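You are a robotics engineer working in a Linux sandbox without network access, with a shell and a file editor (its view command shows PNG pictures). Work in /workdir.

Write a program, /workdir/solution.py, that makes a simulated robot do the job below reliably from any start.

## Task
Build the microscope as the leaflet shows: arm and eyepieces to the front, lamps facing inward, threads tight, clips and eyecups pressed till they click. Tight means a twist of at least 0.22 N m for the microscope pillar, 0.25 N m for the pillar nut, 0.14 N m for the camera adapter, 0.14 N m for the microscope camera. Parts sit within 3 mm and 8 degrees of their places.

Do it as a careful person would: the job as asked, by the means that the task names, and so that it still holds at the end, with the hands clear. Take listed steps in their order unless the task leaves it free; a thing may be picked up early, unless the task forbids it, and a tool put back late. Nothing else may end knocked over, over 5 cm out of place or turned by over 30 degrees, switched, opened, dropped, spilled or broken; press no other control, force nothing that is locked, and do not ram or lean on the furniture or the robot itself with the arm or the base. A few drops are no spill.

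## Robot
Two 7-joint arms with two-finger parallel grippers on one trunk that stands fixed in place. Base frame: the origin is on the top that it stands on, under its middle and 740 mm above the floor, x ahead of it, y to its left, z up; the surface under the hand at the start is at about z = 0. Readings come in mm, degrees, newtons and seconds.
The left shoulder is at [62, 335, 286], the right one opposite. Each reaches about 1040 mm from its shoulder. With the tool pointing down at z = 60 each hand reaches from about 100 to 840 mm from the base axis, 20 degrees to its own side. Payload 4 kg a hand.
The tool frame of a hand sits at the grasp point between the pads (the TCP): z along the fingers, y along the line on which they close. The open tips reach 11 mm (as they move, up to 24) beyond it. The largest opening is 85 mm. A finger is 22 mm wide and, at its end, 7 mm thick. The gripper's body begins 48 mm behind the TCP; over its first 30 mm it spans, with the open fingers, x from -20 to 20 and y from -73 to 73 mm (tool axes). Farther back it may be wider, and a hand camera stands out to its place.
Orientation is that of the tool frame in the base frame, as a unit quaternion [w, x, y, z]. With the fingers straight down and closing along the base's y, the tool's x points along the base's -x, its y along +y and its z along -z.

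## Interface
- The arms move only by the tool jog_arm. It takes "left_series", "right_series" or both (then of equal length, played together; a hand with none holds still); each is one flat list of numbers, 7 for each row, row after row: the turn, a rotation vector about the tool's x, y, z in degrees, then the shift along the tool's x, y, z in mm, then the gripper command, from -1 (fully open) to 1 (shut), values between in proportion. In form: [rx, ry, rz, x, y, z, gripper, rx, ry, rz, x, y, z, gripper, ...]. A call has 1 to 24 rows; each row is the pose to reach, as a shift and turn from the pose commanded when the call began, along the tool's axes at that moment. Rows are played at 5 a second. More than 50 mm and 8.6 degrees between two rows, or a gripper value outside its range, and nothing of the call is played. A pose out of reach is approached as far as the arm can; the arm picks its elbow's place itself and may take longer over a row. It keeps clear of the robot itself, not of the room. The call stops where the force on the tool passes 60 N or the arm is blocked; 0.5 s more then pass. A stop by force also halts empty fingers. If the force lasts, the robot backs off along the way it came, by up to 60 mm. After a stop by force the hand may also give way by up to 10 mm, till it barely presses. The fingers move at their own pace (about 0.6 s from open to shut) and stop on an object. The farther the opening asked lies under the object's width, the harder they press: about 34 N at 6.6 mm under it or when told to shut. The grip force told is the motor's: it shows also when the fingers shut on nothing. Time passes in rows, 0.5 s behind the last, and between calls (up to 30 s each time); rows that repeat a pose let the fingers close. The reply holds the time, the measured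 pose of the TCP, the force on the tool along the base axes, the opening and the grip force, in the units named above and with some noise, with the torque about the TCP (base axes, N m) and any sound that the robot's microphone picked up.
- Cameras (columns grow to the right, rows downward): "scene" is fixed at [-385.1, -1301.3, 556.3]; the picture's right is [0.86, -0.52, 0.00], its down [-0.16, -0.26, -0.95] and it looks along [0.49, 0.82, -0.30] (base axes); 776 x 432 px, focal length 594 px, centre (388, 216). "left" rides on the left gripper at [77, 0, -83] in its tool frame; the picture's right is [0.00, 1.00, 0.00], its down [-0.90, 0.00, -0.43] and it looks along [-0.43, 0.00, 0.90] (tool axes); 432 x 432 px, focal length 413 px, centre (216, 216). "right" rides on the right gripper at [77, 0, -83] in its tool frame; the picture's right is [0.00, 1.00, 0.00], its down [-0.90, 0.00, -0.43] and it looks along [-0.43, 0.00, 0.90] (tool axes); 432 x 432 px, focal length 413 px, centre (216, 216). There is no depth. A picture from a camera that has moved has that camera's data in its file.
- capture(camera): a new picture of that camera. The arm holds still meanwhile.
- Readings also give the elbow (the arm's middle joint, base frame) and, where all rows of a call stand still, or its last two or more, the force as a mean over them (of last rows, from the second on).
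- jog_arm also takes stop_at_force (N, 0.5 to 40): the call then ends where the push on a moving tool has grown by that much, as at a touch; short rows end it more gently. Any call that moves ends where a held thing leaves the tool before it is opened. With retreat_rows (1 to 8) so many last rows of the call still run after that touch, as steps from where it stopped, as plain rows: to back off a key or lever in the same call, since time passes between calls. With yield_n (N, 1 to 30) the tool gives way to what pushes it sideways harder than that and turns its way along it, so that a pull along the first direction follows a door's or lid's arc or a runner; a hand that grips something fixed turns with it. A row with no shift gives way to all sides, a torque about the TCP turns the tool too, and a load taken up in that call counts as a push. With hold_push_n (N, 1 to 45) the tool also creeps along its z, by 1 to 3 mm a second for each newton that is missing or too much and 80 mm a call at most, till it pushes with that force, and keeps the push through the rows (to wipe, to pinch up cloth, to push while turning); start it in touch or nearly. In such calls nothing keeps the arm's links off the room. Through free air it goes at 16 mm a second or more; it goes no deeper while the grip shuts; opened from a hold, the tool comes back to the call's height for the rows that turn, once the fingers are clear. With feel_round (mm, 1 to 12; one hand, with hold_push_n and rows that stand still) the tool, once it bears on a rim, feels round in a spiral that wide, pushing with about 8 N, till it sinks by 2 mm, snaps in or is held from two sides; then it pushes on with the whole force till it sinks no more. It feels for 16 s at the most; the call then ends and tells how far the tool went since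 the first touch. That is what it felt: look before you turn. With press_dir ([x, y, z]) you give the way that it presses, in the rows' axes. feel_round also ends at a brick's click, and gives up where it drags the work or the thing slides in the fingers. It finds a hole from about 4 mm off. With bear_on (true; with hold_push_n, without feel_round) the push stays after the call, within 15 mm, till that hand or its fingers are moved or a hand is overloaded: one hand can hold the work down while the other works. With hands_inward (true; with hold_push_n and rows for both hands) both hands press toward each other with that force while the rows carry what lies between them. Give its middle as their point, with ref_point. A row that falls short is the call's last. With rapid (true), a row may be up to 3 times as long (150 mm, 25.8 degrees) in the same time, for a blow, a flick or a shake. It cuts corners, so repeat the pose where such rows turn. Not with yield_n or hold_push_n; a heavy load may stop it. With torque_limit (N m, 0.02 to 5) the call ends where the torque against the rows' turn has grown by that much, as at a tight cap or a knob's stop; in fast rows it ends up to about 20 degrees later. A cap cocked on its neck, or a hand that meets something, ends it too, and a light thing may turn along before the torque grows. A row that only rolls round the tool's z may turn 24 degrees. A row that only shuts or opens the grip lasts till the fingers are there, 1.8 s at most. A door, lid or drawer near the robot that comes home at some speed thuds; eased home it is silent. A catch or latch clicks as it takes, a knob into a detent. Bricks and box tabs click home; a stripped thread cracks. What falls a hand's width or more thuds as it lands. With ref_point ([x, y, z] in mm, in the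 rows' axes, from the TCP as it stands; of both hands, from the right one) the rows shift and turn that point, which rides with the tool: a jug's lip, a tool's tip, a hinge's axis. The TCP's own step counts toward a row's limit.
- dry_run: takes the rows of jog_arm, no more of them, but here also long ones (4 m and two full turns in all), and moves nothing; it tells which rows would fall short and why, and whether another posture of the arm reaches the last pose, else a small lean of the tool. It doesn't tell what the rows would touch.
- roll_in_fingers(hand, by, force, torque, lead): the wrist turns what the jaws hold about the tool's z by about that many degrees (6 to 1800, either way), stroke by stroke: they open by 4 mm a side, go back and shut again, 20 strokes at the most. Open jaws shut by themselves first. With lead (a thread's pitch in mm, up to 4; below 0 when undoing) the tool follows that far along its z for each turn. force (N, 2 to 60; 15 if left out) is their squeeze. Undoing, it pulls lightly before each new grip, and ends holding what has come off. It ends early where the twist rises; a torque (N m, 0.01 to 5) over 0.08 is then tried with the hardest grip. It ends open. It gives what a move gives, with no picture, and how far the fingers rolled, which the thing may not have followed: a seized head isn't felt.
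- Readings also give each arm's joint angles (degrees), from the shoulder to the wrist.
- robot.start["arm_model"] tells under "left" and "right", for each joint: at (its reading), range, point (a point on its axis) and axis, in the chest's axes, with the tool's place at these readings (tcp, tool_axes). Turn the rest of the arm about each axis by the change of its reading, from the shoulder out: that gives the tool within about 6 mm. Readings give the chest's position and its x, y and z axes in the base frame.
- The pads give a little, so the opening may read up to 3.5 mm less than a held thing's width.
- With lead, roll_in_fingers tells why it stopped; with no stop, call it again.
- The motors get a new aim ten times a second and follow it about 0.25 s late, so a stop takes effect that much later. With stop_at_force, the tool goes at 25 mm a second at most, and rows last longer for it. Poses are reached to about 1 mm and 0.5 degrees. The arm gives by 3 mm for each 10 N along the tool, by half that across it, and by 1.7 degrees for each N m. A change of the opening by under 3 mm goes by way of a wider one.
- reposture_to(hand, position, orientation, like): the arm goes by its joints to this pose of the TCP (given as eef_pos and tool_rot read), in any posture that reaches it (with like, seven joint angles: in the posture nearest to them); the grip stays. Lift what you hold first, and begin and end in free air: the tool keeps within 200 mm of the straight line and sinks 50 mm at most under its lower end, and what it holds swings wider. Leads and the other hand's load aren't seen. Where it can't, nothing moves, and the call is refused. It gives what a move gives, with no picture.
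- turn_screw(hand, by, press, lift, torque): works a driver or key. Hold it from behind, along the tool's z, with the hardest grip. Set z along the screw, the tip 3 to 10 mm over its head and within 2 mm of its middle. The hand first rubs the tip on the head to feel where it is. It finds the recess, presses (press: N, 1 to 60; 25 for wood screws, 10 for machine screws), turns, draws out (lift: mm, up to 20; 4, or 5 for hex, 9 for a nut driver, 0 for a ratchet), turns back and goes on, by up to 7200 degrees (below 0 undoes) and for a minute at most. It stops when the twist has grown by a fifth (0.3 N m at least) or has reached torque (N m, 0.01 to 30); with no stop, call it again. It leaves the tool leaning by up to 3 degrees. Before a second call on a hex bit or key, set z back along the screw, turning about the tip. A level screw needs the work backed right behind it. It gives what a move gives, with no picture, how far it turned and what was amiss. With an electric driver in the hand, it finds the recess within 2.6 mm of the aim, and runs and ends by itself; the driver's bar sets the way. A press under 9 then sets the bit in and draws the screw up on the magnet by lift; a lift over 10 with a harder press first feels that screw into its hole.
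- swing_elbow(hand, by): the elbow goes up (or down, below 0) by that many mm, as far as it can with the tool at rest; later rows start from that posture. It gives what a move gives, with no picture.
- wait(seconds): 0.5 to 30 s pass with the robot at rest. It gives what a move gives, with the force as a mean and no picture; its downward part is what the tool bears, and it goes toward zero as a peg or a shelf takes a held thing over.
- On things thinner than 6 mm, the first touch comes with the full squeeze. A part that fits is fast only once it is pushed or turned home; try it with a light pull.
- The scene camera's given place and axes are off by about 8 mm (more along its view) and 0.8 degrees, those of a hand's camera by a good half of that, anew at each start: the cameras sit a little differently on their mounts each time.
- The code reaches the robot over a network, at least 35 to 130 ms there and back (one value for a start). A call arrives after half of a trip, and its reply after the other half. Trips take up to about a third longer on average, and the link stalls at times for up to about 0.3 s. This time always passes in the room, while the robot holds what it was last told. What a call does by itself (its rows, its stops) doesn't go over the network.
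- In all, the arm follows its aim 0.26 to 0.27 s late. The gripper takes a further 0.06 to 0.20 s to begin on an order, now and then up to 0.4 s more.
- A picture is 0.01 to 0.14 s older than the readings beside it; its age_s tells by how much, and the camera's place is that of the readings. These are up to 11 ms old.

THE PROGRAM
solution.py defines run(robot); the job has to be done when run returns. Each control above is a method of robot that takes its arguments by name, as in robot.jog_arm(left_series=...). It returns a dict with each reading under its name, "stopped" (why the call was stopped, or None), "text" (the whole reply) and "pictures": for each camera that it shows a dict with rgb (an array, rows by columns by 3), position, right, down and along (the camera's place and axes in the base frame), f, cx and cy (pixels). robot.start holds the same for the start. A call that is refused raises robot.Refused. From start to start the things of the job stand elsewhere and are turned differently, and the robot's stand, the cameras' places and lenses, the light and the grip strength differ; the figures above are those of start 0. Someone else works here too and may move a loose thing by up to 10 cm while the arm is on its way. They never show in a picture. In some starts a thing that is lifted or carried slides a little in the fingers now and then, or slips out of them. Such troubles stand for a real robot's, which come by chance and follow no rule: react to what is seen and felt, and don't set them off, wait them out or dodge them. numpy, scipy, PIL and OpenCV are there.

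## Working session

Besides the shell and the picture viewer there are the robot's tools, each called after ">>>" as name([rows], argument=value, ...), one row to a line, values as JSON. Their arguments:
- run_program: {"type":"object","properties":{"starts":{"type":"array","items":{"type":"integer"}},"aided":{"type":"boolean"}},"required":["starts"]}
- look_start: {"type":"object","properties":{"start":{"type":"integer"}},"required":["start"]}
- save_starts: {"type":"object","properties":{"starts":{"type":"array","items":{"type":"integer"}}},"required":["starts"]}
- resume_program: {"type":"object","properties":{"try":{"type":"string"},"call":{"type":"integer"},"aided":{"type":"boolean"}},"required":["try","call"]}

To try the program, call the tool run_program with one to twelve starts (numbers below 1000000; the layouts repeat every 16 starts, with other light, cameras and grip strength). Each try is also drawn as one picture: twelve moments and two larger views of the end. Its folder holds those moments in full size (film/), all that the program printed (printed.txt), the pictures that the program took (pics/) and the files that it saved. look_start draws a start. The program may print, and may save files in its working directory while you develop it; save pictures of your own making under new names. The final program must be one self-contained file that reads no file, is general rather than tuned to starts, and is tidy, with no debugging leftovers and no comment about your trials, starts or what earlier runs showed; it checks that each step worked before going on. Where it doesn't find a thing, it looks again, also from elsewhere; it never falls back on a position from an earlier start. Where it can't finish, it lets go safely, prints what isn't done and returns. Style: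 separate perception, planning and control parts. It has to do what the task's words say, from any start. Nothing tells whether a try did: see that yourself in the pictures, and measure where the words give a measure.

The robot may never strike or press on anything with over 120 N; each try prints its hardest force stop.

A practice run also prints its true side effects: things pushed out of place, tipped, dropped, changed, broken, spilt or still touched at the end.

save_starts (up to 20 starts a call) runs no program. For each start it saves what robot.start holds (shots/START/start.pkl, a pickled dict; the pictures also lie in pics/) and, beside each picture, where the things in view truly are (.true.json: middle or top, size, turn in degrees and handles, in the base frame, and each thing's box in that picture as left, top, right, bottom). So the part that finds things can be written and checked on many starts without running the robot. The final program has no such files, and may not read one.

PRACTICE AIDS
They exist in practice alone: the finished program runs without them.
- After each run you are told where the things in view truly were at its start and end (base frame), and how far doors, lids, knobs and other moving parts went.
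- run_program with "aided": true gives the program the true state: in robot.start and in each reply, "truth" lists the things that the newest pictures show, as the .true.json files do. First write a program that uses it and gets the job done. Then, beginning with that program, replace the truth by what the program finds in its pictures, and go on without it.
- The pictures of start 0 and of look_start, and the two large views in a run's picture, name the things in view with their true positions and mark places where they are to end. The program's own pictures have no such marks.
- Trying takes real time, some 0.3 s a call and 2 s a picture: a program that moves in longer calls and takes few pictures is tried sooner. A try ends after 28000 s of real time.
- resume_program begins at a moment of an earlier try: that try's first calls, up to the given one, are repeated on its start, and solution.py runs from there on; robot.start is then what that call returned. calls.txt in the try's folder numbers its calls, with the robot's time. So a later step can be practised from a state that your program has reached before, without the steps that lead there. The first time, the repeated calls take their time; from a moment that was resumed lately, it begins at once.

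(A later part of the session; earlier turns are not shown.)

```bash
cd /workdir && cat src/64_fitter.py
```

```text
@dataclass
class Hold:
    """A part in a hand: the grasp, the part's pose in the tool frame, and how the hand's camera shows it."""
    hand: Hand
    part: Part
    grasp: Grasp
    opening: float
    load: np.ndarray
    imprint: Imprint = None
    target: Station = None      # where the part is to go, as long as it isn't in its guide

    @property
    def body(self):
        return Body(self.part.mesh, self.hand.pose @ self.load)

    @property
    def empty(self):
        return self.hand.width < 2.5

    @property
    def present_grasp(self):
        grasp = copy.copy(self.grasp)
        grasp.pose = inverse(self.load)
        return grasp

    def tool_for(self, pose):
        return pose @ inverse(self.load)

    def height_over(self, goal):
        return (inverse(goal) @ self.body.pose)[2, 3]


class Carrier:
    """Takes parts, carries them and puts them down."""

    SLOW, BRISK = 1.2, 5.0      # mm for each row, where a touch is and isn't expected

    def __init__(self, crew):
        self.crew, self.desk, self.planner = crew, crew.desk, crew.planner
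        self.hold = self.last_view = None
        self.tare = np.zeros(3)

    def failing_berth(self, transfer):
        """The berth of a transfer to which there is no route that the arm can follow, if there is one."""
        hand, start, end = self.crew.hands[transfer.side], transfer.start, transfer.end
        self.crew.park(self.crew.other(hand))
        part, poses = start.station.part, []
        loaded = np.vstack([hand_boxes(start.grasp.grip.width), load_box(part.mesh, inverse(start.grasp.pose))])
        legs = [(start, hand.pose, start.tool @ shift(z=-STAND_OFF), hand_boxes(85), ()),
                (end, shift(*start.station.way) @ start.tool, shift(*end.station.way) @ end.tool, loaded, [part])]
        for berth, *leg in legs[:1 if start.station is end.station else 2]:
            route = self.crew.route(hand, *leg)
            poses += [*spaced(route, 10), berth.tool] if route else []
            if not route or not hand.reaches(poses):
                log('not reached', transfer.side, berth is start, berth.grasp.tilt, berth.grasp.azimuth, route and hand.robot.last_text)  #DEV
                return berth
        return None

    def workable(self, plan, rooms):
        """The best transfer of a plan that the arm can follow, or None."""
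        for _ in range(10):
            transfer = plan(rooms)
            failing = transfer and self.failing_berth(transfer)
            if not failing:
                log_plan(transfer)  #DEV
                return transfer
            self.planner.shunned.append((transfer.side, failing.tool, np.inf))
        return None

    def choose(self, plan, part):
        """A transfer by a plan for a part, or None.  Loose parts that are in the way are moved first."""
        for _ in range(3):
            transfer = self.workable(plan, self.crew.rooms([part]))
            if transfer or not self.make_room(plan, part):
                break
        for slack in (0.0, 1.0, 2.0):
            transfer = transfer or self.workable(plan, self.crew.rooms([part], clutter=False, slack=slack))
        return transfer

    def make_room(self, plan, part):
        """Moves a loose part that hinders a plan to a free place; returns whether it could."""
        others = [other for other in self.desk.loose() if other is not part]
        ideal = plan(self.crew.rooms([part, *others]))
        if ideal is None:
            return False
        berths = ideal.start, ideal.end
        gaps = {other: min(berth.distance_from(other) for berth in berths) for other in others}
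        for other in sorted((other for other in others if gaps[other] < 8), key=gaps.get):
            stops = self.crew.stops(other, other.middle, [apply(berth.tool, [0, 0, z]) for berth in berths for z in (0, -150)])
            transfer = self.workable(partial(self.planner.transfer, other.kind, station_of(other), [], stops),
                                     self.crew.rooms([other]))
            if transfer:
                self.take(transfer)
                self.put_down(transfer.goal)
                return True
        return False

    def plan_for(self, part, guides):
        """The plan that brings a part to the first of some guides.  The others may serve as stops."""
        between_both = [330, np.clip((part.middle[1] + guides[0].pose[1, 3]) / 2, -250, 100)]
        stops = self.crew.stops(part, between_both) + guides[1:]
        return partial(self.planner.transfer, part.kind, station_of(part), stops, guides[:1])

    def easiest(self, kind, guides):
        """The loose part of a kind that is brought to its guide most easily."""
        def effort(part):
            transfer = self.plan_for(part, guides)(self.crew.rooms([part]))
            return transfer.cost if transfer else np.inf

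        parts = [part for part in self.desk.loose() if part.kind == kind]
        if not parts:
            raise Trouble(f'the {kind} is not to be seen')
        return min(parts, key=effort) if len(parts) > 1 else parts[0]

    def fetch(self, kind, guides):
        """Takes a loose part of a kind so that it can be brought to one of the guides; returns that transfer."""
        part = self.easiest(kind, guides)
        for _ in range(5):
            if part.lean > 8 or part.quality < Desk.LIKELY:
                part = self.crew.inspect(part)
            transfer = self.choose(self.plan_for(part, guides), part)
            if transfer is None:
                part.quality = 0
                raise Trouble(f'no hand can bring the {kind} to its place')
            self.take(transfer)
            if transfer.end.station in guides:
                self.hold.opening = transfer.end.opening
                return transfer
            self.put_down(transfer.goal)
        raise Trouble(f'the {kind} could not be handed on')

    def approach(self, transfer):
        """Brings the open hand before the part that it is to take; returns a view from there."""
        hand = self.crew.hands[transfer.side]
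        hand.aim_fingers(85)
        self.crew.travel(hand, transfer.start.tool @ shift(z=-STAND_OFF))
        return hand.look()

    def take(self, transfer):
        """Looks at a part once more, grips it and lifts it."""
        station, part = transfer.start.station, transfer.start.station.part
        view = self.approach(transfer)
        self.desk.review([view], part)
        log('seen', part.kind, to_twist(inverse(station.pose) @ part.pose), part.quality, keep=(part, view))  #DEV
        if self.desk.lost or gap(station.pose, part.pose)[0] > 5:
            raise Trouble('a part has been moved')
        self.grip(transfer)
        self.note_load()
        self.hold.target = Station(transfer.goal, transfer.end.station.way, transfer.end.station.floor)
        if self.hold.hand.slide(station.way, self.BRISK, stop_at_force=WEIGHTS[part.kind] + 7) and not self.hold.empty:
            self.desk.held = None
            raise Trouble(f'the {part.kind} did not come up freely')
        self.require_hold()

    def grip(self, transfer):
        """Comes in from the stand-off, ready to stop at a touch, and shuts the fingers on the part."""
        hand, grasp, part = self.crew.hands[transfer.side], transfer.start.grasp, transfer.start.station.part
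        tool = part.pose @ grasp.pose
        before = tool @ shift(z=max(apply(inverse(grasp.pose), part.mesh.cloud)[:, 2].min(), -40) - 29)
        hand.aim_fingers(transfer.start.opening)
        self.hold = Hold(hand, part, grasp, transfer.start.opening, inverse(grasp.pose))
        hand.glide(before, 20)
        hand.settle(before, 0.8)
        self.tare = hand.read('mean force')
        if not hand.glide(tool, self.BRISK, stop_at_force=6):
            hand.settle(tool)
        elif gap(hand.pose, tool)[0] > 3:
            raise Trouble(f'the fingers met something on the way to the {part.kind}')
        self.ease_off(1.5)
        hand.set_opening(0)
        log('grip', hand.width, hand.read('finger_force'), hand.read('mean force'), to_twist(inverse(tool) @ hand.pose))  #DEV
        if abs(hand.width - grasp.grip.width) > 4:
            raise Trouble(f'the fingers missed the {part.kind}')
        centred = to_twist(inverse(hand.pose) @ tool) * [1, 0, 1, 0, 1, 0]
        self.hold.load = from_twist(centred) @ inverse(grasp.pose)

    def note_load(self):
        """Notes that the gripped part goes with the hand from now on, and how it shows there."""
        hold = self.hold
        view = hold.hand.look()
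        self.desk.held = hold.part
        hold.imprint = Imprint(hold.body, view, hold.hand.pose, hold.grasp.contact, near(self.desk.things(), hold.part, 50))
        log('in hand', to_twist(inverse(hold.load) @ hold.imprint.load), hold.imprint.support, keep=(Body(hold.part.mesh, hold.hand.pose @ hold.imprint.load), view))  #DEV

    def require_hold(self):
        if self.hold.empty:
            raise Trouble(f'the {self.hold.part.kind} has slipped out of the fingers')

    def check_hold(self):
        """Looks whether the part has slid in the fingers, and notes its new place there; returns the view."""
        hold = self.hold
        view, tool, before = hold.hand.look(), hold.hand.pose, hold.imprint
        self.require_hold()
        others = near(self.desk.things(), hold.body, 50)
        share = before.share(view, tool, others)
        log('hold', share, hold.hand.width, keep=(hold.body, view))  #DEV
        if share < 0.3:
            hold.imprint = before.after_slide(view, tool, others)
            distance, angle = gap(*(imprint.load @ shift(*hold.grasp.contact) for imprint in (before, hold.imprint)))
            hold.load = hold.imprint.load @ inverse(before.load) @ hold.load
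            log('slid', to_twist(inverse(before.load) @ hold.imprint.load), before.support, hold.imprint.support, keep=(hold.body, view))  #DEV
            print(f'The {hold.part.kind} has slid in the fingers by {distance:.0f} mm and {angle:.0f} degrees.')
            hindered = angle > 4 and hold.target and not self.berth_at([hold.target])
            if hindered or hold.imprint.support < min(0.42, 0.85 * before.support):
                raise Trouble(f'the {hold.part.kind} sits badly in the fingers')
        view.own_parts.append(hold.body)
        return view

    def berth_at(self, stations):
        """The best berth at one of some stations for the held part as it sits in the fingers, or None."""
        hold = self.hold
        plan = partial(self.planner.delivery, hold.part.kind, hold.hand.side, hold.present_grasp, stations)
        return plan(self.crew.rooms()) or plan(self.crew.rooms(clutter=False, slack=1.0))

    def carry(self, pose):
        """Brings the held part to a pose, and returns a view from there."""
        hold = self.hold
        inject_drop(self, pose)  #DEV
        self.crew.travel(hold.hand, hold.tool_for(pose), load_box(hold.part.mesh, hold.load))
        return self.check_hold()

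    def hover(self, pose):
        """Brings the held part exactly to a pose nearby; returns whether it got there without a touch."""
        hand, tool = self.hold.hand, self.hold.tool_for(pose)
        free = not hand.glide(tool, self.BRISK, stop_at_force=5)
        if free:
            hand.settle(tool)
            self.tare = hand.read('mean force')
        self.require_hold()
        return free

    def ease_off(self, push):
        """Draws back along the fingers as far as they press harder than a push."""
        hand = self.hold.hand
        excess = (hand.rest() - self.tare) @ -hand.pose[:3, 2] - push
        if excess > 0.7:
            hand.glide(hand.pose @ shift(z=-0.3 * excess))

    def let_go(self):
        """Eases off, opens the fingers, draws back and takes a view from there."""
        hand = self.hold.hand
        self.ease_off(WEIGHTS[self.hold.part.kind] + 1.5)
        hand.set_opening(max(self.hold.opening, hand.width))
        self.hold = self.desk.held = None
        hand.glide(hand.pose @ shift(z=-STAND_OFF), 20)
        hand.set_opening(85)
        self.last_view = hand.look()

    def put_down(self, pose):
        """Lays the held part on the desk."""
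        hold = self.hold
        self.carry(shift(z=35) @ pose)
        if self.hover(shift(z=5) @ pose):
            hold.hand.slide(-12 * UP, self.SLOW, stop_at_force=2.5)
        hold.part.pose, hold.opening = pose, hold.grasp.opening()
        self.let_go()
        if hold.part.plumb:
            self.desk.review([self.last_view], hold.part)
        if hold.part not in self.desk.parts:
            raise Trouble(f'the {hold.part.kind} has not stayed where it was put')

    def set_aside(self):
        """Lets the held part down on a free place till it touches, however it may sit in the fingers."""
        hold, hand = self.hold, self.hold.hand
        hand.slide(25 * unit(UP - hand.pose[:3, 2]), self.BRISK, stop_at_force=10)
        berth = self.berth_at(self.crew.stops(hold.part, hold.body.middle, held=True))
        if berth is None:
            hold.load = inverse(hold.grasp.pose)
            berth = self.berth_at([station_of(hold.part)])
        if berth is None:
            raise Trouble(f'there is no free place for the {hold.part.kind}')
        try:
            self.crew.travel(hand, shift(z=30) @ berth.tool, load_box(hold.part.mesh, hold.load) + [-10, 10])
        except Trouble:
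            self.planner.shunned.append((hand.side, berth.tool, np.inf))
            raise
        self.tare = hand.rest()
        hand.slide(-38 * UP, 2 * self.SLOW, stop_at_force=3)
        hold.part.pose, hold.opening = hold.body.pose, berth.opening
        self.desk.forget(hold.part)
        self.let_go()

    def free_hand(self):
        """Ends a hold that a trouble has left.  A part that was carried has to be found anew."""
        hold = self.hold
        if hold is None:
            return
        hold.hand.rest()
        if self.desk.held is None:
            self.planner.shunned.append((hold.hand.side, hold.part.pose @ hold.grasp.pose, 1.5))
            hold.part.quality = 0
            self.let_go()
        elif hold.empty or hold.target is None:
            hold.part.pose = hold.body.pose
            self.desk.forget(hold.part)
            self.let_go()
        else:
            self.set_aside()


def spaced(poses, count):
    return [poses[i] for i in np.unique(np.linspace(0, len(poses) - 1, count).astype(int))]


def ring(radius, count):
    return [(radius * np.cos(angle), radius * np.sin(angle)) for angle in np.arange(count) * 2 * np.pi / count]


class Fitter(Carrier):
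    """Sets parts in their places: by feel, with a click, or on a thread."""

    # Where to feel for an opening, round by round, with a new look before each round.
    PROBES = [[(0, 0)], [(0, 0), *ring(1.1, 6)], [(0, 0), *ring(2.2, 12)], [(0, 0), *ring(3.3, 16)]]

    @staticmethod
    def gentleness(goal):
        """A push at a slant turns the head, so it has to be lighter."""
        return 1.0 if goal[2, 2] > 0.9 else 0.6

    def lower(self, goal, height, stride):
        """Lowers the held part along the goal's axis to a height over it; returns whether it met something."""
        hold, share = self.hold, self.gentleness(goal)
        met = hold.hand.slide(goal[:3, 2] * (height - hold.height_over(goal)), stride * share, stop_at_force=3.5 * share)
        self.require_hold()
        log('  lower', height, bool(met), to_twist(inverse(goal) @ hold.body.pose))  #DEV
        return bool(met)

    def lift(self, goal, height):
        self.hold.hand.slide(goal[:3, 2] * (height - self.hold.height_over(goal)), self.BRISK, stop_at_force=15)
        self.require_hold()

    def give_way(self, goal):
        """Moves along with what pushes the held part sideways; returns whether there was such a push."""
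        hand, axis = self.hold.hand, goal[:3, 2]
        force = hand.rest() - self.tare
        sideways = force - axis * (force @ axis)
        log('  force', force @ goal[:3, :3], 'at', to_twist(inverse(goal) @ self.hold.body.pose))  #DEV
        if np.linalg.norm(sideways) < 1.8 * self.gentleness(goal):
            return False
        hand.slide(hand.deflection(sideways) + 0.2 * unit(sideways))
        return True

    def enter(self, goal, step, offsets):
        """Feels for the opening at some offsets from the goal's axis; returns whether the held part is in it."""
        hold, highest = self.hold, step.mouth
        if not self.hover(goal @ shift(z=step.depth + 3)) or (step.lead and self.lower(goal, step.mouth + 3, self.BRISK)):
            return False
        for offset in offsets:
            if not self.hover(goal @ shift(*offset, step.mouth + 3)):
                break
            for _ in range(3):
                met = self.lower(goal, max(step.mouth - 5, step.rest - 2.5), self.SLOW)
                highest = max(highest, hold.height_over(goal))
                inside = highest - min(2.5, 0.55 * (step.mouth - step.rest))
                if not met or hold.height_over(goal) < inside:
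                    hold.target = None
                    return True
                hold.hand.press(-goal[:3, 2], 5 * self.gentleness(goal))
                if not self.give_way(goal) and hold.height_over(goal) > inside:
                    break
            self.lift(goal, step.mouth + 3)
        return False

    def seat(self, goal, rest):
        """Lowers the held part down its guide till it bears at a height over the goal."""
        hold, jams = self.hold, 0
        while jams < 9:
            self.give_way(goal)
            height = hold.height_over(goal)
            if height < rest - 6:
                break
            near_seat = height < rest + 6
            if self.lower(goal, *((min(height, rest) - 3, self.SLOW) if near_seat else (max(height - 45, rest + 4), self.BRISK))):
                hold.hand.press(-goal[:3, 2], (4 + jams) * self.gentleness(goal))
                if not self.give_way(goal) and hold.height_over(goal) < rest + 2.5:
                    return
                jams += 1
                if jams % 3 == 2:
                    self.check_hold()
        raise Trouble(f'the {hold.part.kind} does not come to its seat')

    def click(self, goal):
        """Presses the held part ever harder till it clicks.  If nothing is heard, a light pull tells if it is fast."""
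        hand = self.hold.hand
        for force in (4, 6, 8, 10, 12, 15, 18):
            if self.crew.heard_last('snap', 'click'):
                return
            hand.press(-goal[:3, 2], force)
            self.give_way(goal)
        if not self.crew.heard_last('snap', 'click'):
            self.ease_off(0)
            fast = hand.slide(2.5 * goal[:3, 2], 0.4, stop_at_force=2)
            hand.press(-goal[:3, 2], 8)
            if not fast:
                raise Trouble(f'the {self.hold.part.kind} does not click')
            self.crew.sounds.clear()

    def follow_push(self, centre):
        """Shifts the noted centre of a thread toward where the part pushes the hand."""
        hand = self.hold.hand
        centre[:2] += 0.5 * hand.deflection(hand.read('ft_force'))[:2]

    def regrip(self, centre, back):
        """Opens the fingers, turns back about a thread, and grips the part anew where it stands at a centre."""
        hold, hand = self.hold, self.hold.hand
        hold.load, self.tare = inverse(hold.grasp.pose), np.zeros(3)
        place = shift(*centre + hand.deflection(hand.read('ft_force')))
        yaws = heading(hold.body.pose[:3, 0]) + np.linspace(0, back, int(np.ceil(abs(back) / 12)) + 1)
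        poses = [hand.pose, *(place @ turn('z', yaw) @ hold.grasp.pose for yaw in [*yaws, yaws[-1], yaws[-1], yaws[-1]])]
        hand.play(poses, [85 if SYMMETRY[hold.part.kind] else hold.opening] * (len(poses) - 1) + [0])
        self.require_hold()
        log('  regrip', hand.width, hand.read('finger_force'), hand.read('ft_force'), hand.pose[:3, 3] - centre)  #DEV
        self.follow_push(centre)

    def tighten(self, centre, torque, push=0):
        """Turns on in small steps till the twist has reached a torque or grows no more; returns the twist reached."""
        hand, twists = self.hold.hand, [0.0]
        while len(twists) < 18 and twists[-1] < torque:
            self.give_way(np.eye(4))
            hand.twist(centre, np.clip(10 * (torque - twists[-1]), 1, 2.5), 0.7, **({'hold_push_n': push} if push else {}))
            first = hand.read('torque')[2]  #DEV
            twists.append(hand.torque_about(centre))
            log('  tighten', twists[-1], first, hand.read('mean force'), heading(hand.pose[:3, 0]), hand.pose[:3, 3] - centre)  #DEV
            if len(twists) > 7 and max(twists[-4:]) < max(twists[:-4]) + 0.012:
                break
        return max(twists)

    def screw(self, goal, thread):
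        """Runs the held part down its thread, slowly where that may end, and tightens it; returns the twist reached."""
        hand, centre = self.hold.hand, self.hold.body.pose[:3, 3]
        height = self.hold.height_over(goal)
        turns, height = (int(thread.start / thread.pitch), thread.start) if height > thread.start - 2.5 else (0, height)
        turned = 0.0
        while turned < 360 * (thread.start / thread.pitch + 2.5):
            before, room, free = hand.pose, max(90 - hand.roll, 8), 360 * turns - 70 - turned
            stopped = hand.twist(centre, *((min(room, free), 10) if free > 15 else (room, 3)), torque_limit=0.1,
                                 hold_push_n=thread.push)
            turned += wrap(heading(before[:3, 0]) - heading(hand.pose[:3, 0]) - 90) + 90
            log('  stroke', round(turned), bool(stopped), self.hold.height_over(goal), hand.read('ft_force'), hand.read('torque'), hand.pose[:2, 3] - centre[:2])  #DEV
            self.follow_push(centre)
            centre[2] = goal[2, 3] + max(height - turned / 360 * thread.pitch, 0)
            if stopped or hand.roll > 60:
                self.regrip(centre, 90 * round((hand.roll + (0 if stopped else 90)) / 90))
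            if stopped:
                reached = self.tighten(centre, thread.wanted, thread.last_push)
                if 0.08 < reached < thread.needed + 0.03:
                    self.regrip(centre, 90 * round(hand.roll / 90))
                    reached = max(reached, self.tighten(centre, thread.wanted, thread.last_push))
                if reached > 0.08:
                    return reached
                turned += 20
        raise Trouble(f'the {self.hold.part.kind} does not get tight')
```

```bash
cd /workdir && cat src/70_job.py
```

```text
# ======================================================================
# The job
# ======================================================================

class Job:
    """Follows the leaflet."""

    ATTEMPTS = 10
    PILLAR_GIVE = 12.0      # degrees that the pillar turns on for each N m

    def __init__(self, robot):
        self.crew = Crew(robot)
        self.desk, self.planner, self.fitter = self.crew.desk, self.crew.planner, Fitter(self.crew)
        self.twists = {}

    def tasks(self):
        """The name of each thing to do, and how to do it."""
        for step in STEPS:
            yield f'fit the {step.name}', partial(self.build, step)
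            if step.name == 'pillar':
                yield 'tighten the pillar', self.tighten_pillar
            if step.kind in ('clip', 'arm', 'head'):
                yield f'straighten the {step.name}', partial(self.straighten, step.name, step.name)
            if step.click:
                yield f'make sure that the {step.name} holds', partial(self.secure, step)
            if step.kind == 'camera' or step is STEPS[-1]:
                yield f'turn the head to the front after the {step.name}', partial(self.straighten, 'viewing head', 'camera')
        yield 'make sure that the pillar and its nut are tight', self.tighten_nut

    def run(self):
        tasks = list(self.tasks())
        try:
            if not resume(self, tasks):  #DEV
              self.crew.get_ready(); self.crew.take_stock()  #DEV
            #PROD self.crew.get_ready()
            #PROD self.crew.take_stock()
            while tasks:
                checkpoint(self, tasks)  #DEV
                self.insist(*tasks[0])
                tasks.pop(0)
        except (Trouble, self.crew.refusal) as trouble:
            print(f'Giving up: {trouble}.')
        self.clear_away()
        undone = [name for name, _ in tasks] + [
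            f'get the {step.name} tight' for step in STEPS
            if step.name in self.twists and self.twists[step.name] < step.thread.needed]
        log('twists', self.twists)  #DEV
        print(f'Not done: {", ".join(undone)}.' if undone else 'The microscope is built.')

    def insist(self, name, task):
        self.planner.shunned.clear()
        for _ in range(self.ATTEMPTS):
            try:
                self.fitter.free_hand()
                return task()
            except (Trouble, self.crew.refusal) as trouble:
                print(f'Trying to {name}: {trouble}.')
                fail_fast(self)  #DEV
        raise Trouble(f'could not {name}')

    def clear_away(self):
        for action in (self.fitter.free_hand, *(partial(self.crew.park, hand) for hand in self.crew.hands.values())):
            try:
                action()
            except (Trouble, self.crew.refusal) as trouble:
                print(f'Clearing away: {trouble}.')

    def seat_of(self, step):
        """Where a part is to go.  The arm is set a little short, by as much as the nut will turn the pillar on."""
        twist = self.twists.get('pillar', 0)
        short = self.PILLAR_GIVE * np.clip(STEP_OF['pillar nut'].thread.wanted - twist, 0, 0.6 * twist)
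        return self.desk.built[step.onto].pose @ turn('z', short if step.kind == 'arm' else 0) @ step.seat

    def build(self, step):
        fitter, desk = self.fitter, self.desk
        self.crew.sounds.clear()
        if desk.base_in_doubt:
            self.crew.find_base()
        part = self.crew.find_in_guide(step, self.seat_of(step)) if desk.missing()[step.kind] else None
        if desk.missing()[step.kind] or desk.lost:
            self.crew.find_missing()
        goal = self.take_up(step, part) if part else self.bring(step)
        fitter.seat(goal, min(step.rest, fitter.hold.height_over(goal)) if part and step.thread else step.rest)
        if step.click:
            fitter.click(goal)
        if step.thread:
            self.twists[step.name] = fitter.screw(goal, step.thread)
        part = fitter.hold.part
        part.pose = self.seat_of(step) if SYMMETRY[step.kind] != 360 else goal
        if step.kind == 'camera':
            part.pose = level_pose(fitter.hold.body.pose, part.pose[2, 3])
        desk.built[step.name] = part
        fitter.let_go()
        if not (step.thread or self.crew.heard_last('snap', 'click')):
            self.verify(step)

    def bring(self, step):
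        """Brings a part into the mouth of its guide; returns the pose in which it is to end.
        A lamp that can't be brought there rightly turned is first set in crosswise, and taken anew."""
        fitter = self.fitter
        for yaws in ((0, 90, 180, 270) if step.kind == 'lamp' else (0,), (0,)):
            seat = self.seat_of(step)
            guides = [Station(seat @ turn('z', yaw), seat[:3, 2] * (step.depth + 15), fee=5.0 * bool(yaw),
                              threaded=bool(step.thread)) for yaw in yaws]
            transfer = fitter.fetch(step.kind, guides)
            goal = self.insert(step, inverse(seat) @ transfer.goal)
            if transfer.end.station is guides[0]:
                break
            fitter.seat(goal, step.rest)
            fitter.hold.part.pose = goal
            fitter.let_go()
        return goal

    def insert(self, step, spin):
        """Brings the held part into the mouth of its guide, turned from its seat by a spin; returns its goal."""
        fitter = self.fitter
        for offsets in fitter.PROBES:
            views = [fitter.carry(self.seat_of(step) @ spin @ shift(z=step.depth + height)) for height in (65, 30)]
            self.crew.locate(step.onto, views)
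            goal = self.seat_of(step) @ spin
            if fitter.enter(goal, step, offsets):
                return goal
            fitter.lift(goal, step.depth + 30)
        self.desk.base_in_doubt = True
        raise Trouble(f'the {step.kind} does not find its opening')

    def take_up(self, step, part):
        """Grips a part that is in its guide already; returns the pose in which it is to end."""
        seat = self.seat_of(step)
        try:
            self.take_hold(part, GRIPS[step.kind][0], bool(step.thread))
            self.fitter.note_load()
        finally:
            if self.desk.held is None:
                self.desk.forget(part)
        return seat @ level_pose(inverse(seat) @ part.pose)

    def take_hold(self, part, grip, threaded=False):
        """Grips a part that stays on the microscope, after a look at it."""
        station = Station(part.pose, part.pose[:3, 2], threaded=threaded, part=part)
        transfer = self.fitter.choose(partial(self.planner.hold, station, grip), part)
        if transfer is None:
            raise OutOfReach(f'no hand can take hold of the {part.kind}')
        view = self.fitter.approach(transfer)
        for name in [name for name, other in self.desk.built.items() if other is part]:
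            self.crew.locate(name, [view])
        self.fitter.grip(transfer)

    def verify(self, step):
        """Checks that a part has stayed in its seat, with a second look if the first leaves a doubt."""
        desk, part, view = self.desk, self.desk.built[step.name], self.fitter.last_view
        fit = fit_pose(part, [view], [1, 1, 2, 0.5, 0.5, 3 * bool(SYMMETRY[part.kind])], near(desk.things(), part), part.pose)
        log('after', to_twist(inverse(part.pose) @ fit.pose), fit.support, round(fit.length), keep=(Body(part.mesh, fit.pose), view))  #DEV
        if fit.support > 0.35 and fit.length > 60 and (inverse(part.pose) @ fit.pose)[2, 3] < 3:
            return
        del desk.built[step.name]
        desk.forget(part)
        found = self.crew.find_in_guide(step, part.pose, 0.3)
        if found is None or (inverse(part.pose) @ found.pose)[2, 3] > 2.5:
            if found:
                desk.forget(found)
            raise Trouble(f'the {step.kind} has not stayed in its seat')
        desk.built[step.name] = found

    def secure(self, step):
        """Presses a part home again if it was heard to pop out of its catch."""
        part = self.desk.built[step.name]
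        for _ in range(3):
            if not self.crew.heard_last('pop'):
                return
            self.take_hold(part, GRIPS[step.kind][0])
            self.fitter.click(part.pose)
            self.fitter.let_go()
        raise Trouble(f'the {step.kind} does not stay in its catch')

    def tighten(self, name, grip, torque):
        """Grips a threaded part again and turns it to a torque; returns the twist reached, or 0 if it is out of reach."""
        part = self.desk.built[name]
        try:
            self.take_hold(part, grip)
        except OutOfReach:
            return 0.0
        twist = self.fitter.tighten(part.pose[:3, 3], torque)
        self.fitter.let_go()
        return twist

    def tighten_pillar(self):
        """Where the fingers slip on the pillar's shaft too early, its wide foot gives them more leverage."""
        thread = STEP_OF['pillar'].thread
        if self.twists['pillar'] < thread.needed + 0.04:
            self.twists['pillar'] = max(self.twists['pillar'], self.tighten('pillar', PILLAR_FOOT, thread.wanted))

    def tighten_nut(self):
        """Work on the head may have loosened the pillar.  A twist on the nut goes through both threads."""
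        twist = self.tighten('pillar nut', GRIPS['nut'][0], STEP_OF['pillar nut'].thread.wanted - 0.03)
        for name in ('pillar', 'pillar nut'):
            self.twists[name] = max(self.twists[name], twist)

    def skew_of(self, name):
        """How far a built part is turned from where it belongs, counterclockwise, after a look at it."""
        desk, step = self.desk, STEP_OF[name]
        part = desk.built[name]
        if not self.crew.locate(name, [self.fitter.last_view], loose=True):
            self.crew.locate(name, self.crew.look_round(part.middle, 170 + 2 * part.mesh.radius, (-45, 45)), loose=True)
        proper = desk.built['base'].pose if step.kind == 'head' else self.seat_of(step)
        log('skew', name, wrap(heading(part.pose[:3, 0]) - heading(proper[:3, 0])))  #DEV
        return wrap(heading(part.pose[:3, 0]) - heading(proper[:3, 0]))

    def straighten(self, name, handle):
        """Turns a built part about its axis to where it belongs, by itself or by a part that is fast on it."""
        part, handle = self.desk.built[name], self.desk.built[handle]
        for _ in range(3):
            skew = self.skew_of(name)
            if abs(skew) < {'clip': 3.0, 'arm': 1.0, 'head': 1.5}[part.kind]:
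                return
            try:
                self.take_hold(handle, GRIPS[handle.kind][0])
            except OutOfReach:
                break
            hand = self.fitter.hold.hand
            self.fitter.give_way(np.eye(4))
            before = heading(hand.pose[:3, 1])
            hand.twist(part.pose[:3, 3], skew, 1.0, torque_limit=0.15)
            self.fitter.give_way(np.eye(4))
            self.desk.move_built(name, part.pose @ turn('z', heading(hand.pose[:3, 1]) - before))
            self.fitter.let_go()
        if abs(self.skew_of(name)) > 6:
            raise Trouble(f'the {name} stays askew')


def run(robot):
    robot = Watched(robot)  #DEV
    Job(robot).run()
```

```bash
cd /workdir && cat src/60_control.py src/62_crew.py
```

```text
# ======================================================================
# Control
# ======================================================================

class Trouble(Exception):
    """Something didn't go as planned."""


class OutOfReach(Trouble):
    """No hand can get at a part."""


def paced(poses, stride, swing):
    """Poses along a path, one for each row, that start and end gently."""
    costs = [max(distance / stride, angle / swing) for distance, angle in map(gap, poses, poses[1:])]
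    marks = np.r_[0, np.cumsum(costs)] + 1e-9 * np.arange(len(poses))
    count = int(np.ceil(marks[-1] + (1.2 if marks[-1] > 1 else 0)))
    paces = np.minimum(np.minimum(np.arange(count), np.arange(count)[::-1]) * 0.6 + 0.4, 1)
    places = np.interp(np.cumsum(paces) / paces.sum() * marks[-1], marks, np.arange(len(poses)))
    return [between(poses[i], poses[i + 1], place - i) for place in places for i in [min(int(place), len(poses) - 2)]]


class Hand:
    """An arm with its gripper and its camera."""

    GIVE = np.array([0.15, 0.15, 0.3])      # mm for each N along the tool's axes

    def __init__(self, robot, readings, sounds, side):
        self.robot, self.readings, self.sounds, self.side = robot, readings, sounds, side
        self.linkage = Linkage(robot.start, side)
        self.mount = inverse(self.pose) @ View(robot.start['pictures'][side], side).told
        self.mount_error = np.eye(4)
        self.command = -1.0

    def read(self, name):
        return np.array(self.readings[f'{self.side}_{name}'], float)

    @property
    def pose(self):
        return make_pose(Rotation.from_quat(np.roll(self.read('tool_rot'), -1)).as_matrix(), self.read('eef_pos'))

    @property
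    def width(self):
        return float(self.read('width'))

    @property
    def roll(self):
        return self.read('joint angles')[6] * self.linkage.signs[6]

    def deflection(self, force):
        """How far a force on the tool moves it."""
        axes = self.pose[:3, :3]
        return axes @ (self.GIVE * (force @ axes))

    def call(self, control, **arguments):
        reply = getattr(self.robot, control)(**arguments)
        self.readings.update(reply)
        self.sounds += re.findall('snap|click|pop', str(reply.get('sound') or reply.get('heard') or ''))
        return reply

    def series(self, moves, commands=None):
        """The rows for some moves, with turns that go on past half a turn."""
        values, last = [], np.zeros(3)
        for move, command in zip(moves, commands or itertools.repeat(self.command)):
            offset, rotation = np.split(to_twist(move), 2)
            last = min(rotation, rotation - 360 * unit(rotation), key=lambda vector: np.linalg.norm(vector - last))
            values += [*last, *offset, command]
        return {f'{self.side}_series': [float(value) for value in values]}

    def play(self, poses, widths=None, **options):
        """Plays a row for each pose, with the fingers at some widths or as they were last aimed.
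        Returns why the rows were stopped, or None."""
        origin = self.pose
        commands = [self.aim_fingers(width) for width in widths] if widths else [self.command] * len(poses)
        for first in range(0, len(poses), 23):
            chunk = slice(first, first + 23)
            stopped = self.call('jog_arm', **self.series(inverse(origin) @ poses[chunk], commands[chunk]), **options)['stopped']
            if stopped:
                return stopped
            origin = poses[chunk][-1]
        return None

    def reaches(self, poses):
        """Whether the arm could go through some poses."""
        try:
            return 'fall short' not in self.robot.dry_run(**self.series(inverse(self.pose) @ poses))['text']
        except self.robot.Refused:
            return False

    def follow(self, poses, stride=46.0, **options):
        return self.play(paced(poses, stride, 8.0), **options)

    def glide(self, goal, stride=46.0, **options):
        return self.follow([self.pose, goal], stride, **options)

    def slide(self, vector, stride=46.0, **options):
        """Moves by a vector given in the base frame."""
        return self.glide(shift(*vector) @ self.pose, stride, **options)

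    def twist(self, centre, degrees, pace, **options):
        """Turns clockwise about the upright line through a point."""
        shares = np.linspace(0, 1, int(np.ceil(abs(degrees) / pace)) + 1)[1:]
        return self.play([shift(*centre[:2]) @ turn('z', -degrees * share) @ shift(*-centre[:2]) @ self.pose
                          for share in shares], **options)

    def press(self, direction, force):
        self.play([self.pose] * 4, hold_push_n=force, press_dir=(direction @ self.pose[:3, :3]).tolist())

    def rest(self):
        """Waits a moment, and returns the mean force on the tool."""
        self.call('wait', seconds=0.5)
        return self.read('mean force')

    def torque_about(self, centre):
        """The mean torque on the tool about the upright line through a point."""
        return np.mean([np.cross(self.pose[:3, 3] - centre, self.rest())[2] / 1000 + self.read('torque')[2] for _ in range(3)])

    def settle(self, goal, tolerance=0.4):
        """Trims the pose till it is at the goal."""
        self.rest()
        for _ in range(3):
            distance, angle = gap(self.pose, goal)
            if distance < tolerance and angle < 0.3:
                break
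            self.glide(goal)

    def aim_fingers(self, width):
        """Sets the opening that the fingers take during the next move."""
        self.command = float(np.clip(1 - width / 42.5, -1, 1))
        return self.command

    def set_opening(self, width):
        self.aim_fingers(width)
        self.play([self.pose] * 2)
        for _ in range(4):
            before = self.width
            self.rest()
            if abs(self.width - before) < 0.7:
                break

    def look(self):
        for _ in range(4):
            before = self.pose
            self.rest()
            if gap(before, self.pose)[0] < 0.5:
                break
        picture = self.robot.capture(camera=self.side)['pictures'][self.side]
        fingers = Body(Mesh([block(*box, DARK) for box in finger_boxes(self.width)]), self.pose)
        return View(picture, self.side, self.mount_error, [fingers])

    def reposture(self, goal):
        rotation = np.roll(Rotation.from_matrix(goal[:3, :3]).as_quat(), 1)
        self.call('reposture_to', hand=self.side, position=goal[:3, 3].tolist(), orientation=rotation.tolist(),
                  like=(self.linkage.joints(goal) * self.linkage.signs).tolist())

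    def raise_elbow(self):
        """Brings the elbow back up if it has swung aside."""
        joints = self.linkage.joints(self.pose)
        if np.linalg.norm(self.read('elbow') - self.linkage.elbow(joints)) > 60:
            self.call('swing_elbow', hand=self.side, by=300)


class Crew:
    """Both arms at the desk.  One moves and looks while the other waits out of its way."""

    PARKS = {'left': (35, 330, 400, 0, 0, 0), 'right': (-80, 400, 380, 0, 0, 0)}

    # For the parts that show their places well: how far they may have shifted and turned,
    # and how many pixels of their outline it takes to tell.
    PLAY = {'base': (1.2, 0.4, 150), 'clip': (0.7, 6, 80), 'arm': (1.2, 2, 500), 'zoom': (1.0, 0, 250), 'head': (1.2, 6, 500)}

    def __init__(self, robot):
        readings, self.refusal = dict(robot.start), robot.Refused
        self.sounds, self.offsets = [], itertools.cycle((40, -50, 90, 0))
        self.hands = {side: Hand(robot, readings, self.sounds, side) for side in self.PARKS}
        self.parks = {side: hand.linkage.pose(self.PARKS[side]) for side, hand in self.hands.items()}
        self.desk = Desk([hand.linkage.shoulder for hand in self.hands.values()])
        self.planner = Planner({side: hand.linkage for side, hand in self.hands.items()},
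                               {side: hand.mount for side, hand in self.hands.items()})

    def other(self, hand):
        return self.hands['left' if hand.side == 'right' else 'right']

    def heard_last(self, *sounds):
        return bool(self.sounds) and self.sounds[-1] in sounds

    def room(self, side, without=(), clutter=True, slack=0.0):
        """What an arm must keep clear of."""
        other = self.other(self.hands[side])
        return Room([arm_cloud(other.linkage, self.parks[other.side]), self.desk.back_wall(),
                     self.desk.clutter[:None if clutter else 0], *(body.cloud for body in self.desk.things(without))], slack)

    def rooms(self, without=(), clutter=True, slack=0.0):
        return {side: self.room(side, without, clutter, slack) for side in self.hands}

    def stops(self, part, wish, keep_off=(), held=False):
        """Stations on free places at which a part may be put down, as near to a wish as may be.
        For a part that is held already there are more turns, and as a last resort the way it was found."""
        rests = [part.mesh.toppled(np.array(side, float)) for side in STEADY_SIDES[part.kind]]
        fees = [2.5 if rest[2, 2] > 0.999 else 4.0 if SYMMETRY[part.kind] else 5.5 for rest in rests]
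        stations = []
        for rest, fee in [*zip(rests, fees), *[(part.pose, 15.0)] * held]:
            points = apply(rest, part.mesh.cloud)
            rest = shift(*-apply(rest, part.mesh.middle)[:2], -points[:, 2].min()) @ rest
            radius = np.linalg.norm(apply(rest, part.mesh.cloud)[:, :2 if fee < 15 else 3], axis=1).max()
            period = SYMMETRY[part.kind] if rest[2, 2] > 0.999 and not held else 360
            stations += [Station(shift(*place) @ turn('z', yaw) @ rest, 40 * UP, fee=fee + rank / 20)
                         for rank, place in enumerate(self.desk.places_near(wish, radius, keep_off))
                         for yaw in range(0, period, 45) or (0,)]
        return stations

    def route(self, hand, start, goal, boxes, without=()):
        """The poses of a clear way for a hand, or None."""
        routers = (Router(hand.linkage, self.room(hand.side, without, clutter), boxes, start, goal) for clutter in (True, False))
        return next(filter(None, (router.find() for router in routers)), None)

    def travel(self, hand, goal, load=None):
        """Takes a hand, with the bounds of its load, to a pose, over the things in between."""
        if goal is not self.parks[hand.side]:
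            self.park(self.other(hand))
        boxes = hand_boxes(85) if load is None else np.vstack([hand_boxes(hand.width), load])
        for _ in range(2):
            route = self.route(hand, hand.pose, goal, boxes)
            if route is None:
                raise Trouble('there is no clear way for the arm')
            stopped = hand.follow(route)
            if stopped:
                raise Trouble(f'the {hand.side} arm was stopped: {stopped}')
            hand.raise_elbow()
            distance, angle = gap(hand.pose, goal)
            if distance < 8 and angle < 4:
                return
            log('short', hand.side, distance, angle, hand.read('joint angles'), hand.readings['text'][-300:])  #DEV
        self.planner.shunned.append((hand.side, goal @ shift(z=STAND_OFF), 3.0))
        raise Trouble(f'the {hand.side} arm fell short of its goal')

    def park(self, hand):
        if gap(hand.pose, self.parks[hand.side])[0] > 20:
            self.travel(hand, self.parks[hand.side])

    def get_ready(self):
        """Brings both arms to their waiting places with the elbows up, and notes how hard they grip."""
        for hand in self.hands.values():
            hand.slide((390 - hand.pose[2, 3]) * UP)
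        forces = []
        for side in ('right', 'left'):
            hand = self.hands[side]
            try:
                hand.reposture(self.parks[side])
            except hand.robot.Refused:
                self.park(hand)
            hand.set_opening(0)
            forces.append(float(hand.read('finger_force')))
            hand.aim_fingers(85)
        self.planner.strength = min(forces)
        log('strength', forces)  #DEV

    def look_at(self, target, distance, slant, roll, sides=None):
        """A view of a target in a list, which is empty if no arm can take it."""
        target = np.array(target, float)
        options = [(*self.planner.viewpoint(side, self.room(side), target, distance, slant, roll), side)
                   for side in sides or self.hands]
        cost, pose, side = min(options, key=lambda option: option[0])
        if cost > 3.5:
            log('no viewpoint', target, distance, slant, roll, cost)  #DEV
            return []
        self.hands[side].aim_fingers(85)
        try:
            self.travel(self.hands[side], pose)
        except Trouble as trouble:
            print(f'A look is left out: {trouble}.')
            return []
        return [self.hands[side].look()]

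    def survey(self, offset=0):
        """Views of the whole desk, row by row, and of its front edge."""
        views = []
        for side, rows, edge in (('left', (290, 100, -90), [(50, -150)]),
                                 ('right', (-850, -660, -470, -280), [(50, 150), (0, -560)])):
            for number, y in enumerate(rows):
                way = 1 if number % 2 else -1
                for x, slant, roll in [(130, 22, -45), (330, 10, 0), (530, 0, 45)][::-way]:
                    views += self.look_at((x + offset / 3, y - offset, 0), 470, slant, roll * way, [side])
            for x, y in edge:
                views += self.look_at((x, y + offset / 3, 0), 470, 0, offset / 2, [side])
        return views

    def calibrate(self, views):
        errors = calibrate(views, {side: hand.mount_error for side, hand in self.hands.items()})
        for side, hand in self.hands.items():
            hand.mount_error = errors[side]
            log('mount', side, to_twist(errors[side]))  #DEV

    def take_stock(self):
        """Finds the parts, and finds from close looks at the bare desk how the cameras sit."""
        views = self.survey()
        self.calibrate(views)
        self.desk.take_stock(views)
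        log_parts(self.desk, views)  #DEV
        if self.desk.missing():
            views += self.survey(offset=80)
            self.calibrate(views)
            self.desk.take_stock(views)
            log_parts(self.desk, views)  #DEV
        for side in ('right', 'left'):
            for place in self.bare_places(side)[:4]:
                close = [view for roll in (-70, 0, 70) for view in self.look_at(place, 190, 25.5, roll, [side])]
                views += close
                if len(close) == 3:
                    break
        self.calibrate(views)
        if 'base' not in self.desk.built:
            raise Trouble('the base is not to be seen')
        self.locate('base', views_of(self.desk.built['base'], views, count=8), loose=True)

    def bare_places(self, side):
        """Free places of the desk, first those that an arm reaches with ease."""
        shoulder = self.hands[side].linkage.shoulder
        places = [np.r_[place, 0] for radius in (90, 60) for place in sorted(
            self.desk.free_places(radius), key=lambda place: abs(np.linalg.norm(place - shoulder[:2]) - 450))]
        room = self.room(side)
        return list(itertools.islice((place for place in places if all(
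            self.planner.viewpoint(side, room, place, 190, 25.5, roll)[0] < 1 for roll in (-70, 0, 70))), 4))

    def look_round(self, target, distance, rolls=(-70, 0, 70)):
        """Views of a target from several sides."""
        views = [view for roll in rolls for view in self.look_at(target, distance, 20, roll)]
        if len(views) < 2:
            views += [view for roll in rolls for view in self.look_at(target, distance + 110, 10, roll)]
        return views

    def locate(self, name, views, loose=False):
        """Corrects the place of a built part from views, by way of the nearest part that shows it well;
        returns whether they showed it.  If the look is loose or the fit poor, it may have moved farther."""
        desk = self.desk
        while desk.built[name].kind not in self.PLAY:
            name = STEP_OF[name].onto
        part, others = desk.built[name], [other for other in desk.built.values() if other is not desk.built[name]]
        play, turning, length = self.PLAY[part.kind]

        def fits(mesh, scale, yaws):
            return [fit_pose(Body(mesh, part.pose @ turn('z', yaw * turning)), views, [scale * play] * 2 + [0, 0, 0, turning],
                             others, part.pose) for yaw in yaws if views]

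        fit = max(fits(LANDMARKS[part.kind], 1, [0]), key=lambda fit: fit.support, default=Fit(part.pose, 0, 0))
        if loose or fit.support < 0.45:
            wider = max(fits(LANDMARKS[part.kind], 2, (0, -2.5, 2.5, -5, 5)), key=lambda fit: fit.support, default=fit)
            fit = wider if wider.support > fit.support + 0.05 else fit
        log('locate', name, to_twist(inverse(part.pose) @ fit.pose), fit.support, round(fit.length), keep=views and (Body(LANDMARKS[part.kind], fit.pose), *views))  #DEV
        if fit.length > length and fit.support > 0.33:
            desk.move_built(name, fit.pose)
            return True
        if fit.length > length and name == 'base' and fits(part.mesh, 2, [0])[0].support < 0.33:
            desk.base_in_doubt = True
            raise Trouble('the base is not where it was')
        return False

    def find_base(self):
        """Looks for the base, and for what is built on it, round where it was."""
        desk, base = self.desk, self.desk.built['base']
        views = self.look_round(base.middle, 480)
        known = desk.things(desk.built.values())
        volume = Volume(views, base.middle[:2] - 260, base.middle[:2] + 260, known)
        guesses = [base.pose, *(pose for _, pose in volume.candidates('base', np.eye(4), True, 8))]
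        fits = [fit_pose(Body(base.mesh, pose), views, [3, 3, 0, 0, 0, 2], known) for pose in guesses]
        best = max(fits, key=lambda fit: fit.support - gap(fit.pose, base.pose)[1] / 1000)
        log('find base', to_twist(inverse(base.pose) @ best.pose), best.support)  #DEV
        if best.support > 0.35:
            desk.move_built('base', best.pose)
        desk.base_in_doubt = False
        self.locate('base', views, loose=True)
        top = list(desk.built)[-1]
        self.locate(top, self.look_round(desk.built[top].middle, 280, (-45, 45)), loose=True)

    def find_in_guide(self, step, seat, least=Desk.LIKELY):
        """A part that was lost near its seat and is in the guide there, or None."""
        desk = self.desk
        if not desk.lost or np.linalg.norm(desk.lost[-1][:2] - seat[:2, 3]) > 130:
            return None
        views = self.look_round(apply(seat, MESHES[step.kind].middle), 200 + MESHES[step.kind].radius)
        heights = np.arange(0, min(step.mouth, 24) + 1, 2.0)
        yaws = range(-30, 31, 15) if step.kind in ('clip', 'arm', 'head', 'camera') else (0,)
        part = max((examine(step.kind, seat @ shift(z=z) @ turn('z', yaw), views, desk.things(), 0.3)
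                    for z in heights for yaw in yaws), key=lambda part: part.quality)
        offset = to_twist(inverse(seat) @ part.pose)
        log('in guide', offset, part.quality, keep=views and (part, *views))  #DEV
        if part.quality < least or np.linalg.norm(offset[:2]) > 4:
            return None
        desk.parts.append(part)
        desk.lost.pop()
        return part

    def find_missing(self):
        """Looks for the missing parts: round where they were last, then all over the desk."""
        desk = self.desk
        while desk.lost:
            place = desk.lost.pop()
            if desk.missing():
                views = self.look_round(place * [1, 1, 0], 430)
                desk.review(views)
                desk.search_near(views, place, 220)
                log_parts(desk, views)  #DEV
        if desk.missing():
            views = self.survey(next(self.offsets))
            desk.review(views)
            desk.take_stock(views)
            desk.lost.clear()
            if desk.missing():
                desk.mistakes.clear()
            log_parts(desk, views)  #DEV

    def inspect(self, part):
        """Takes a close look at a part that lies askew or was poorly seen, and finds it anew."""
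        views = self.look_round(part.middle, 200 + part.mesh.radius)
        if len(views) > 1:
            self.desk.forget(part)
            self.desk.search_near(views, part.middle, 40 + part.mesh.radius, [part])
            log_parts(self.desk, views, part.kind)  #DEV
            if self.desk.missing()[part.kind]:
                self.desk.mistakes.append(part)
                raise Trouble(f'the {part.kind} is not where it seemed to be')
            self.desk.lost.pop()
            part = [other for other in self.desk.parts if other.kind == part.kind][-1]
        return part
```

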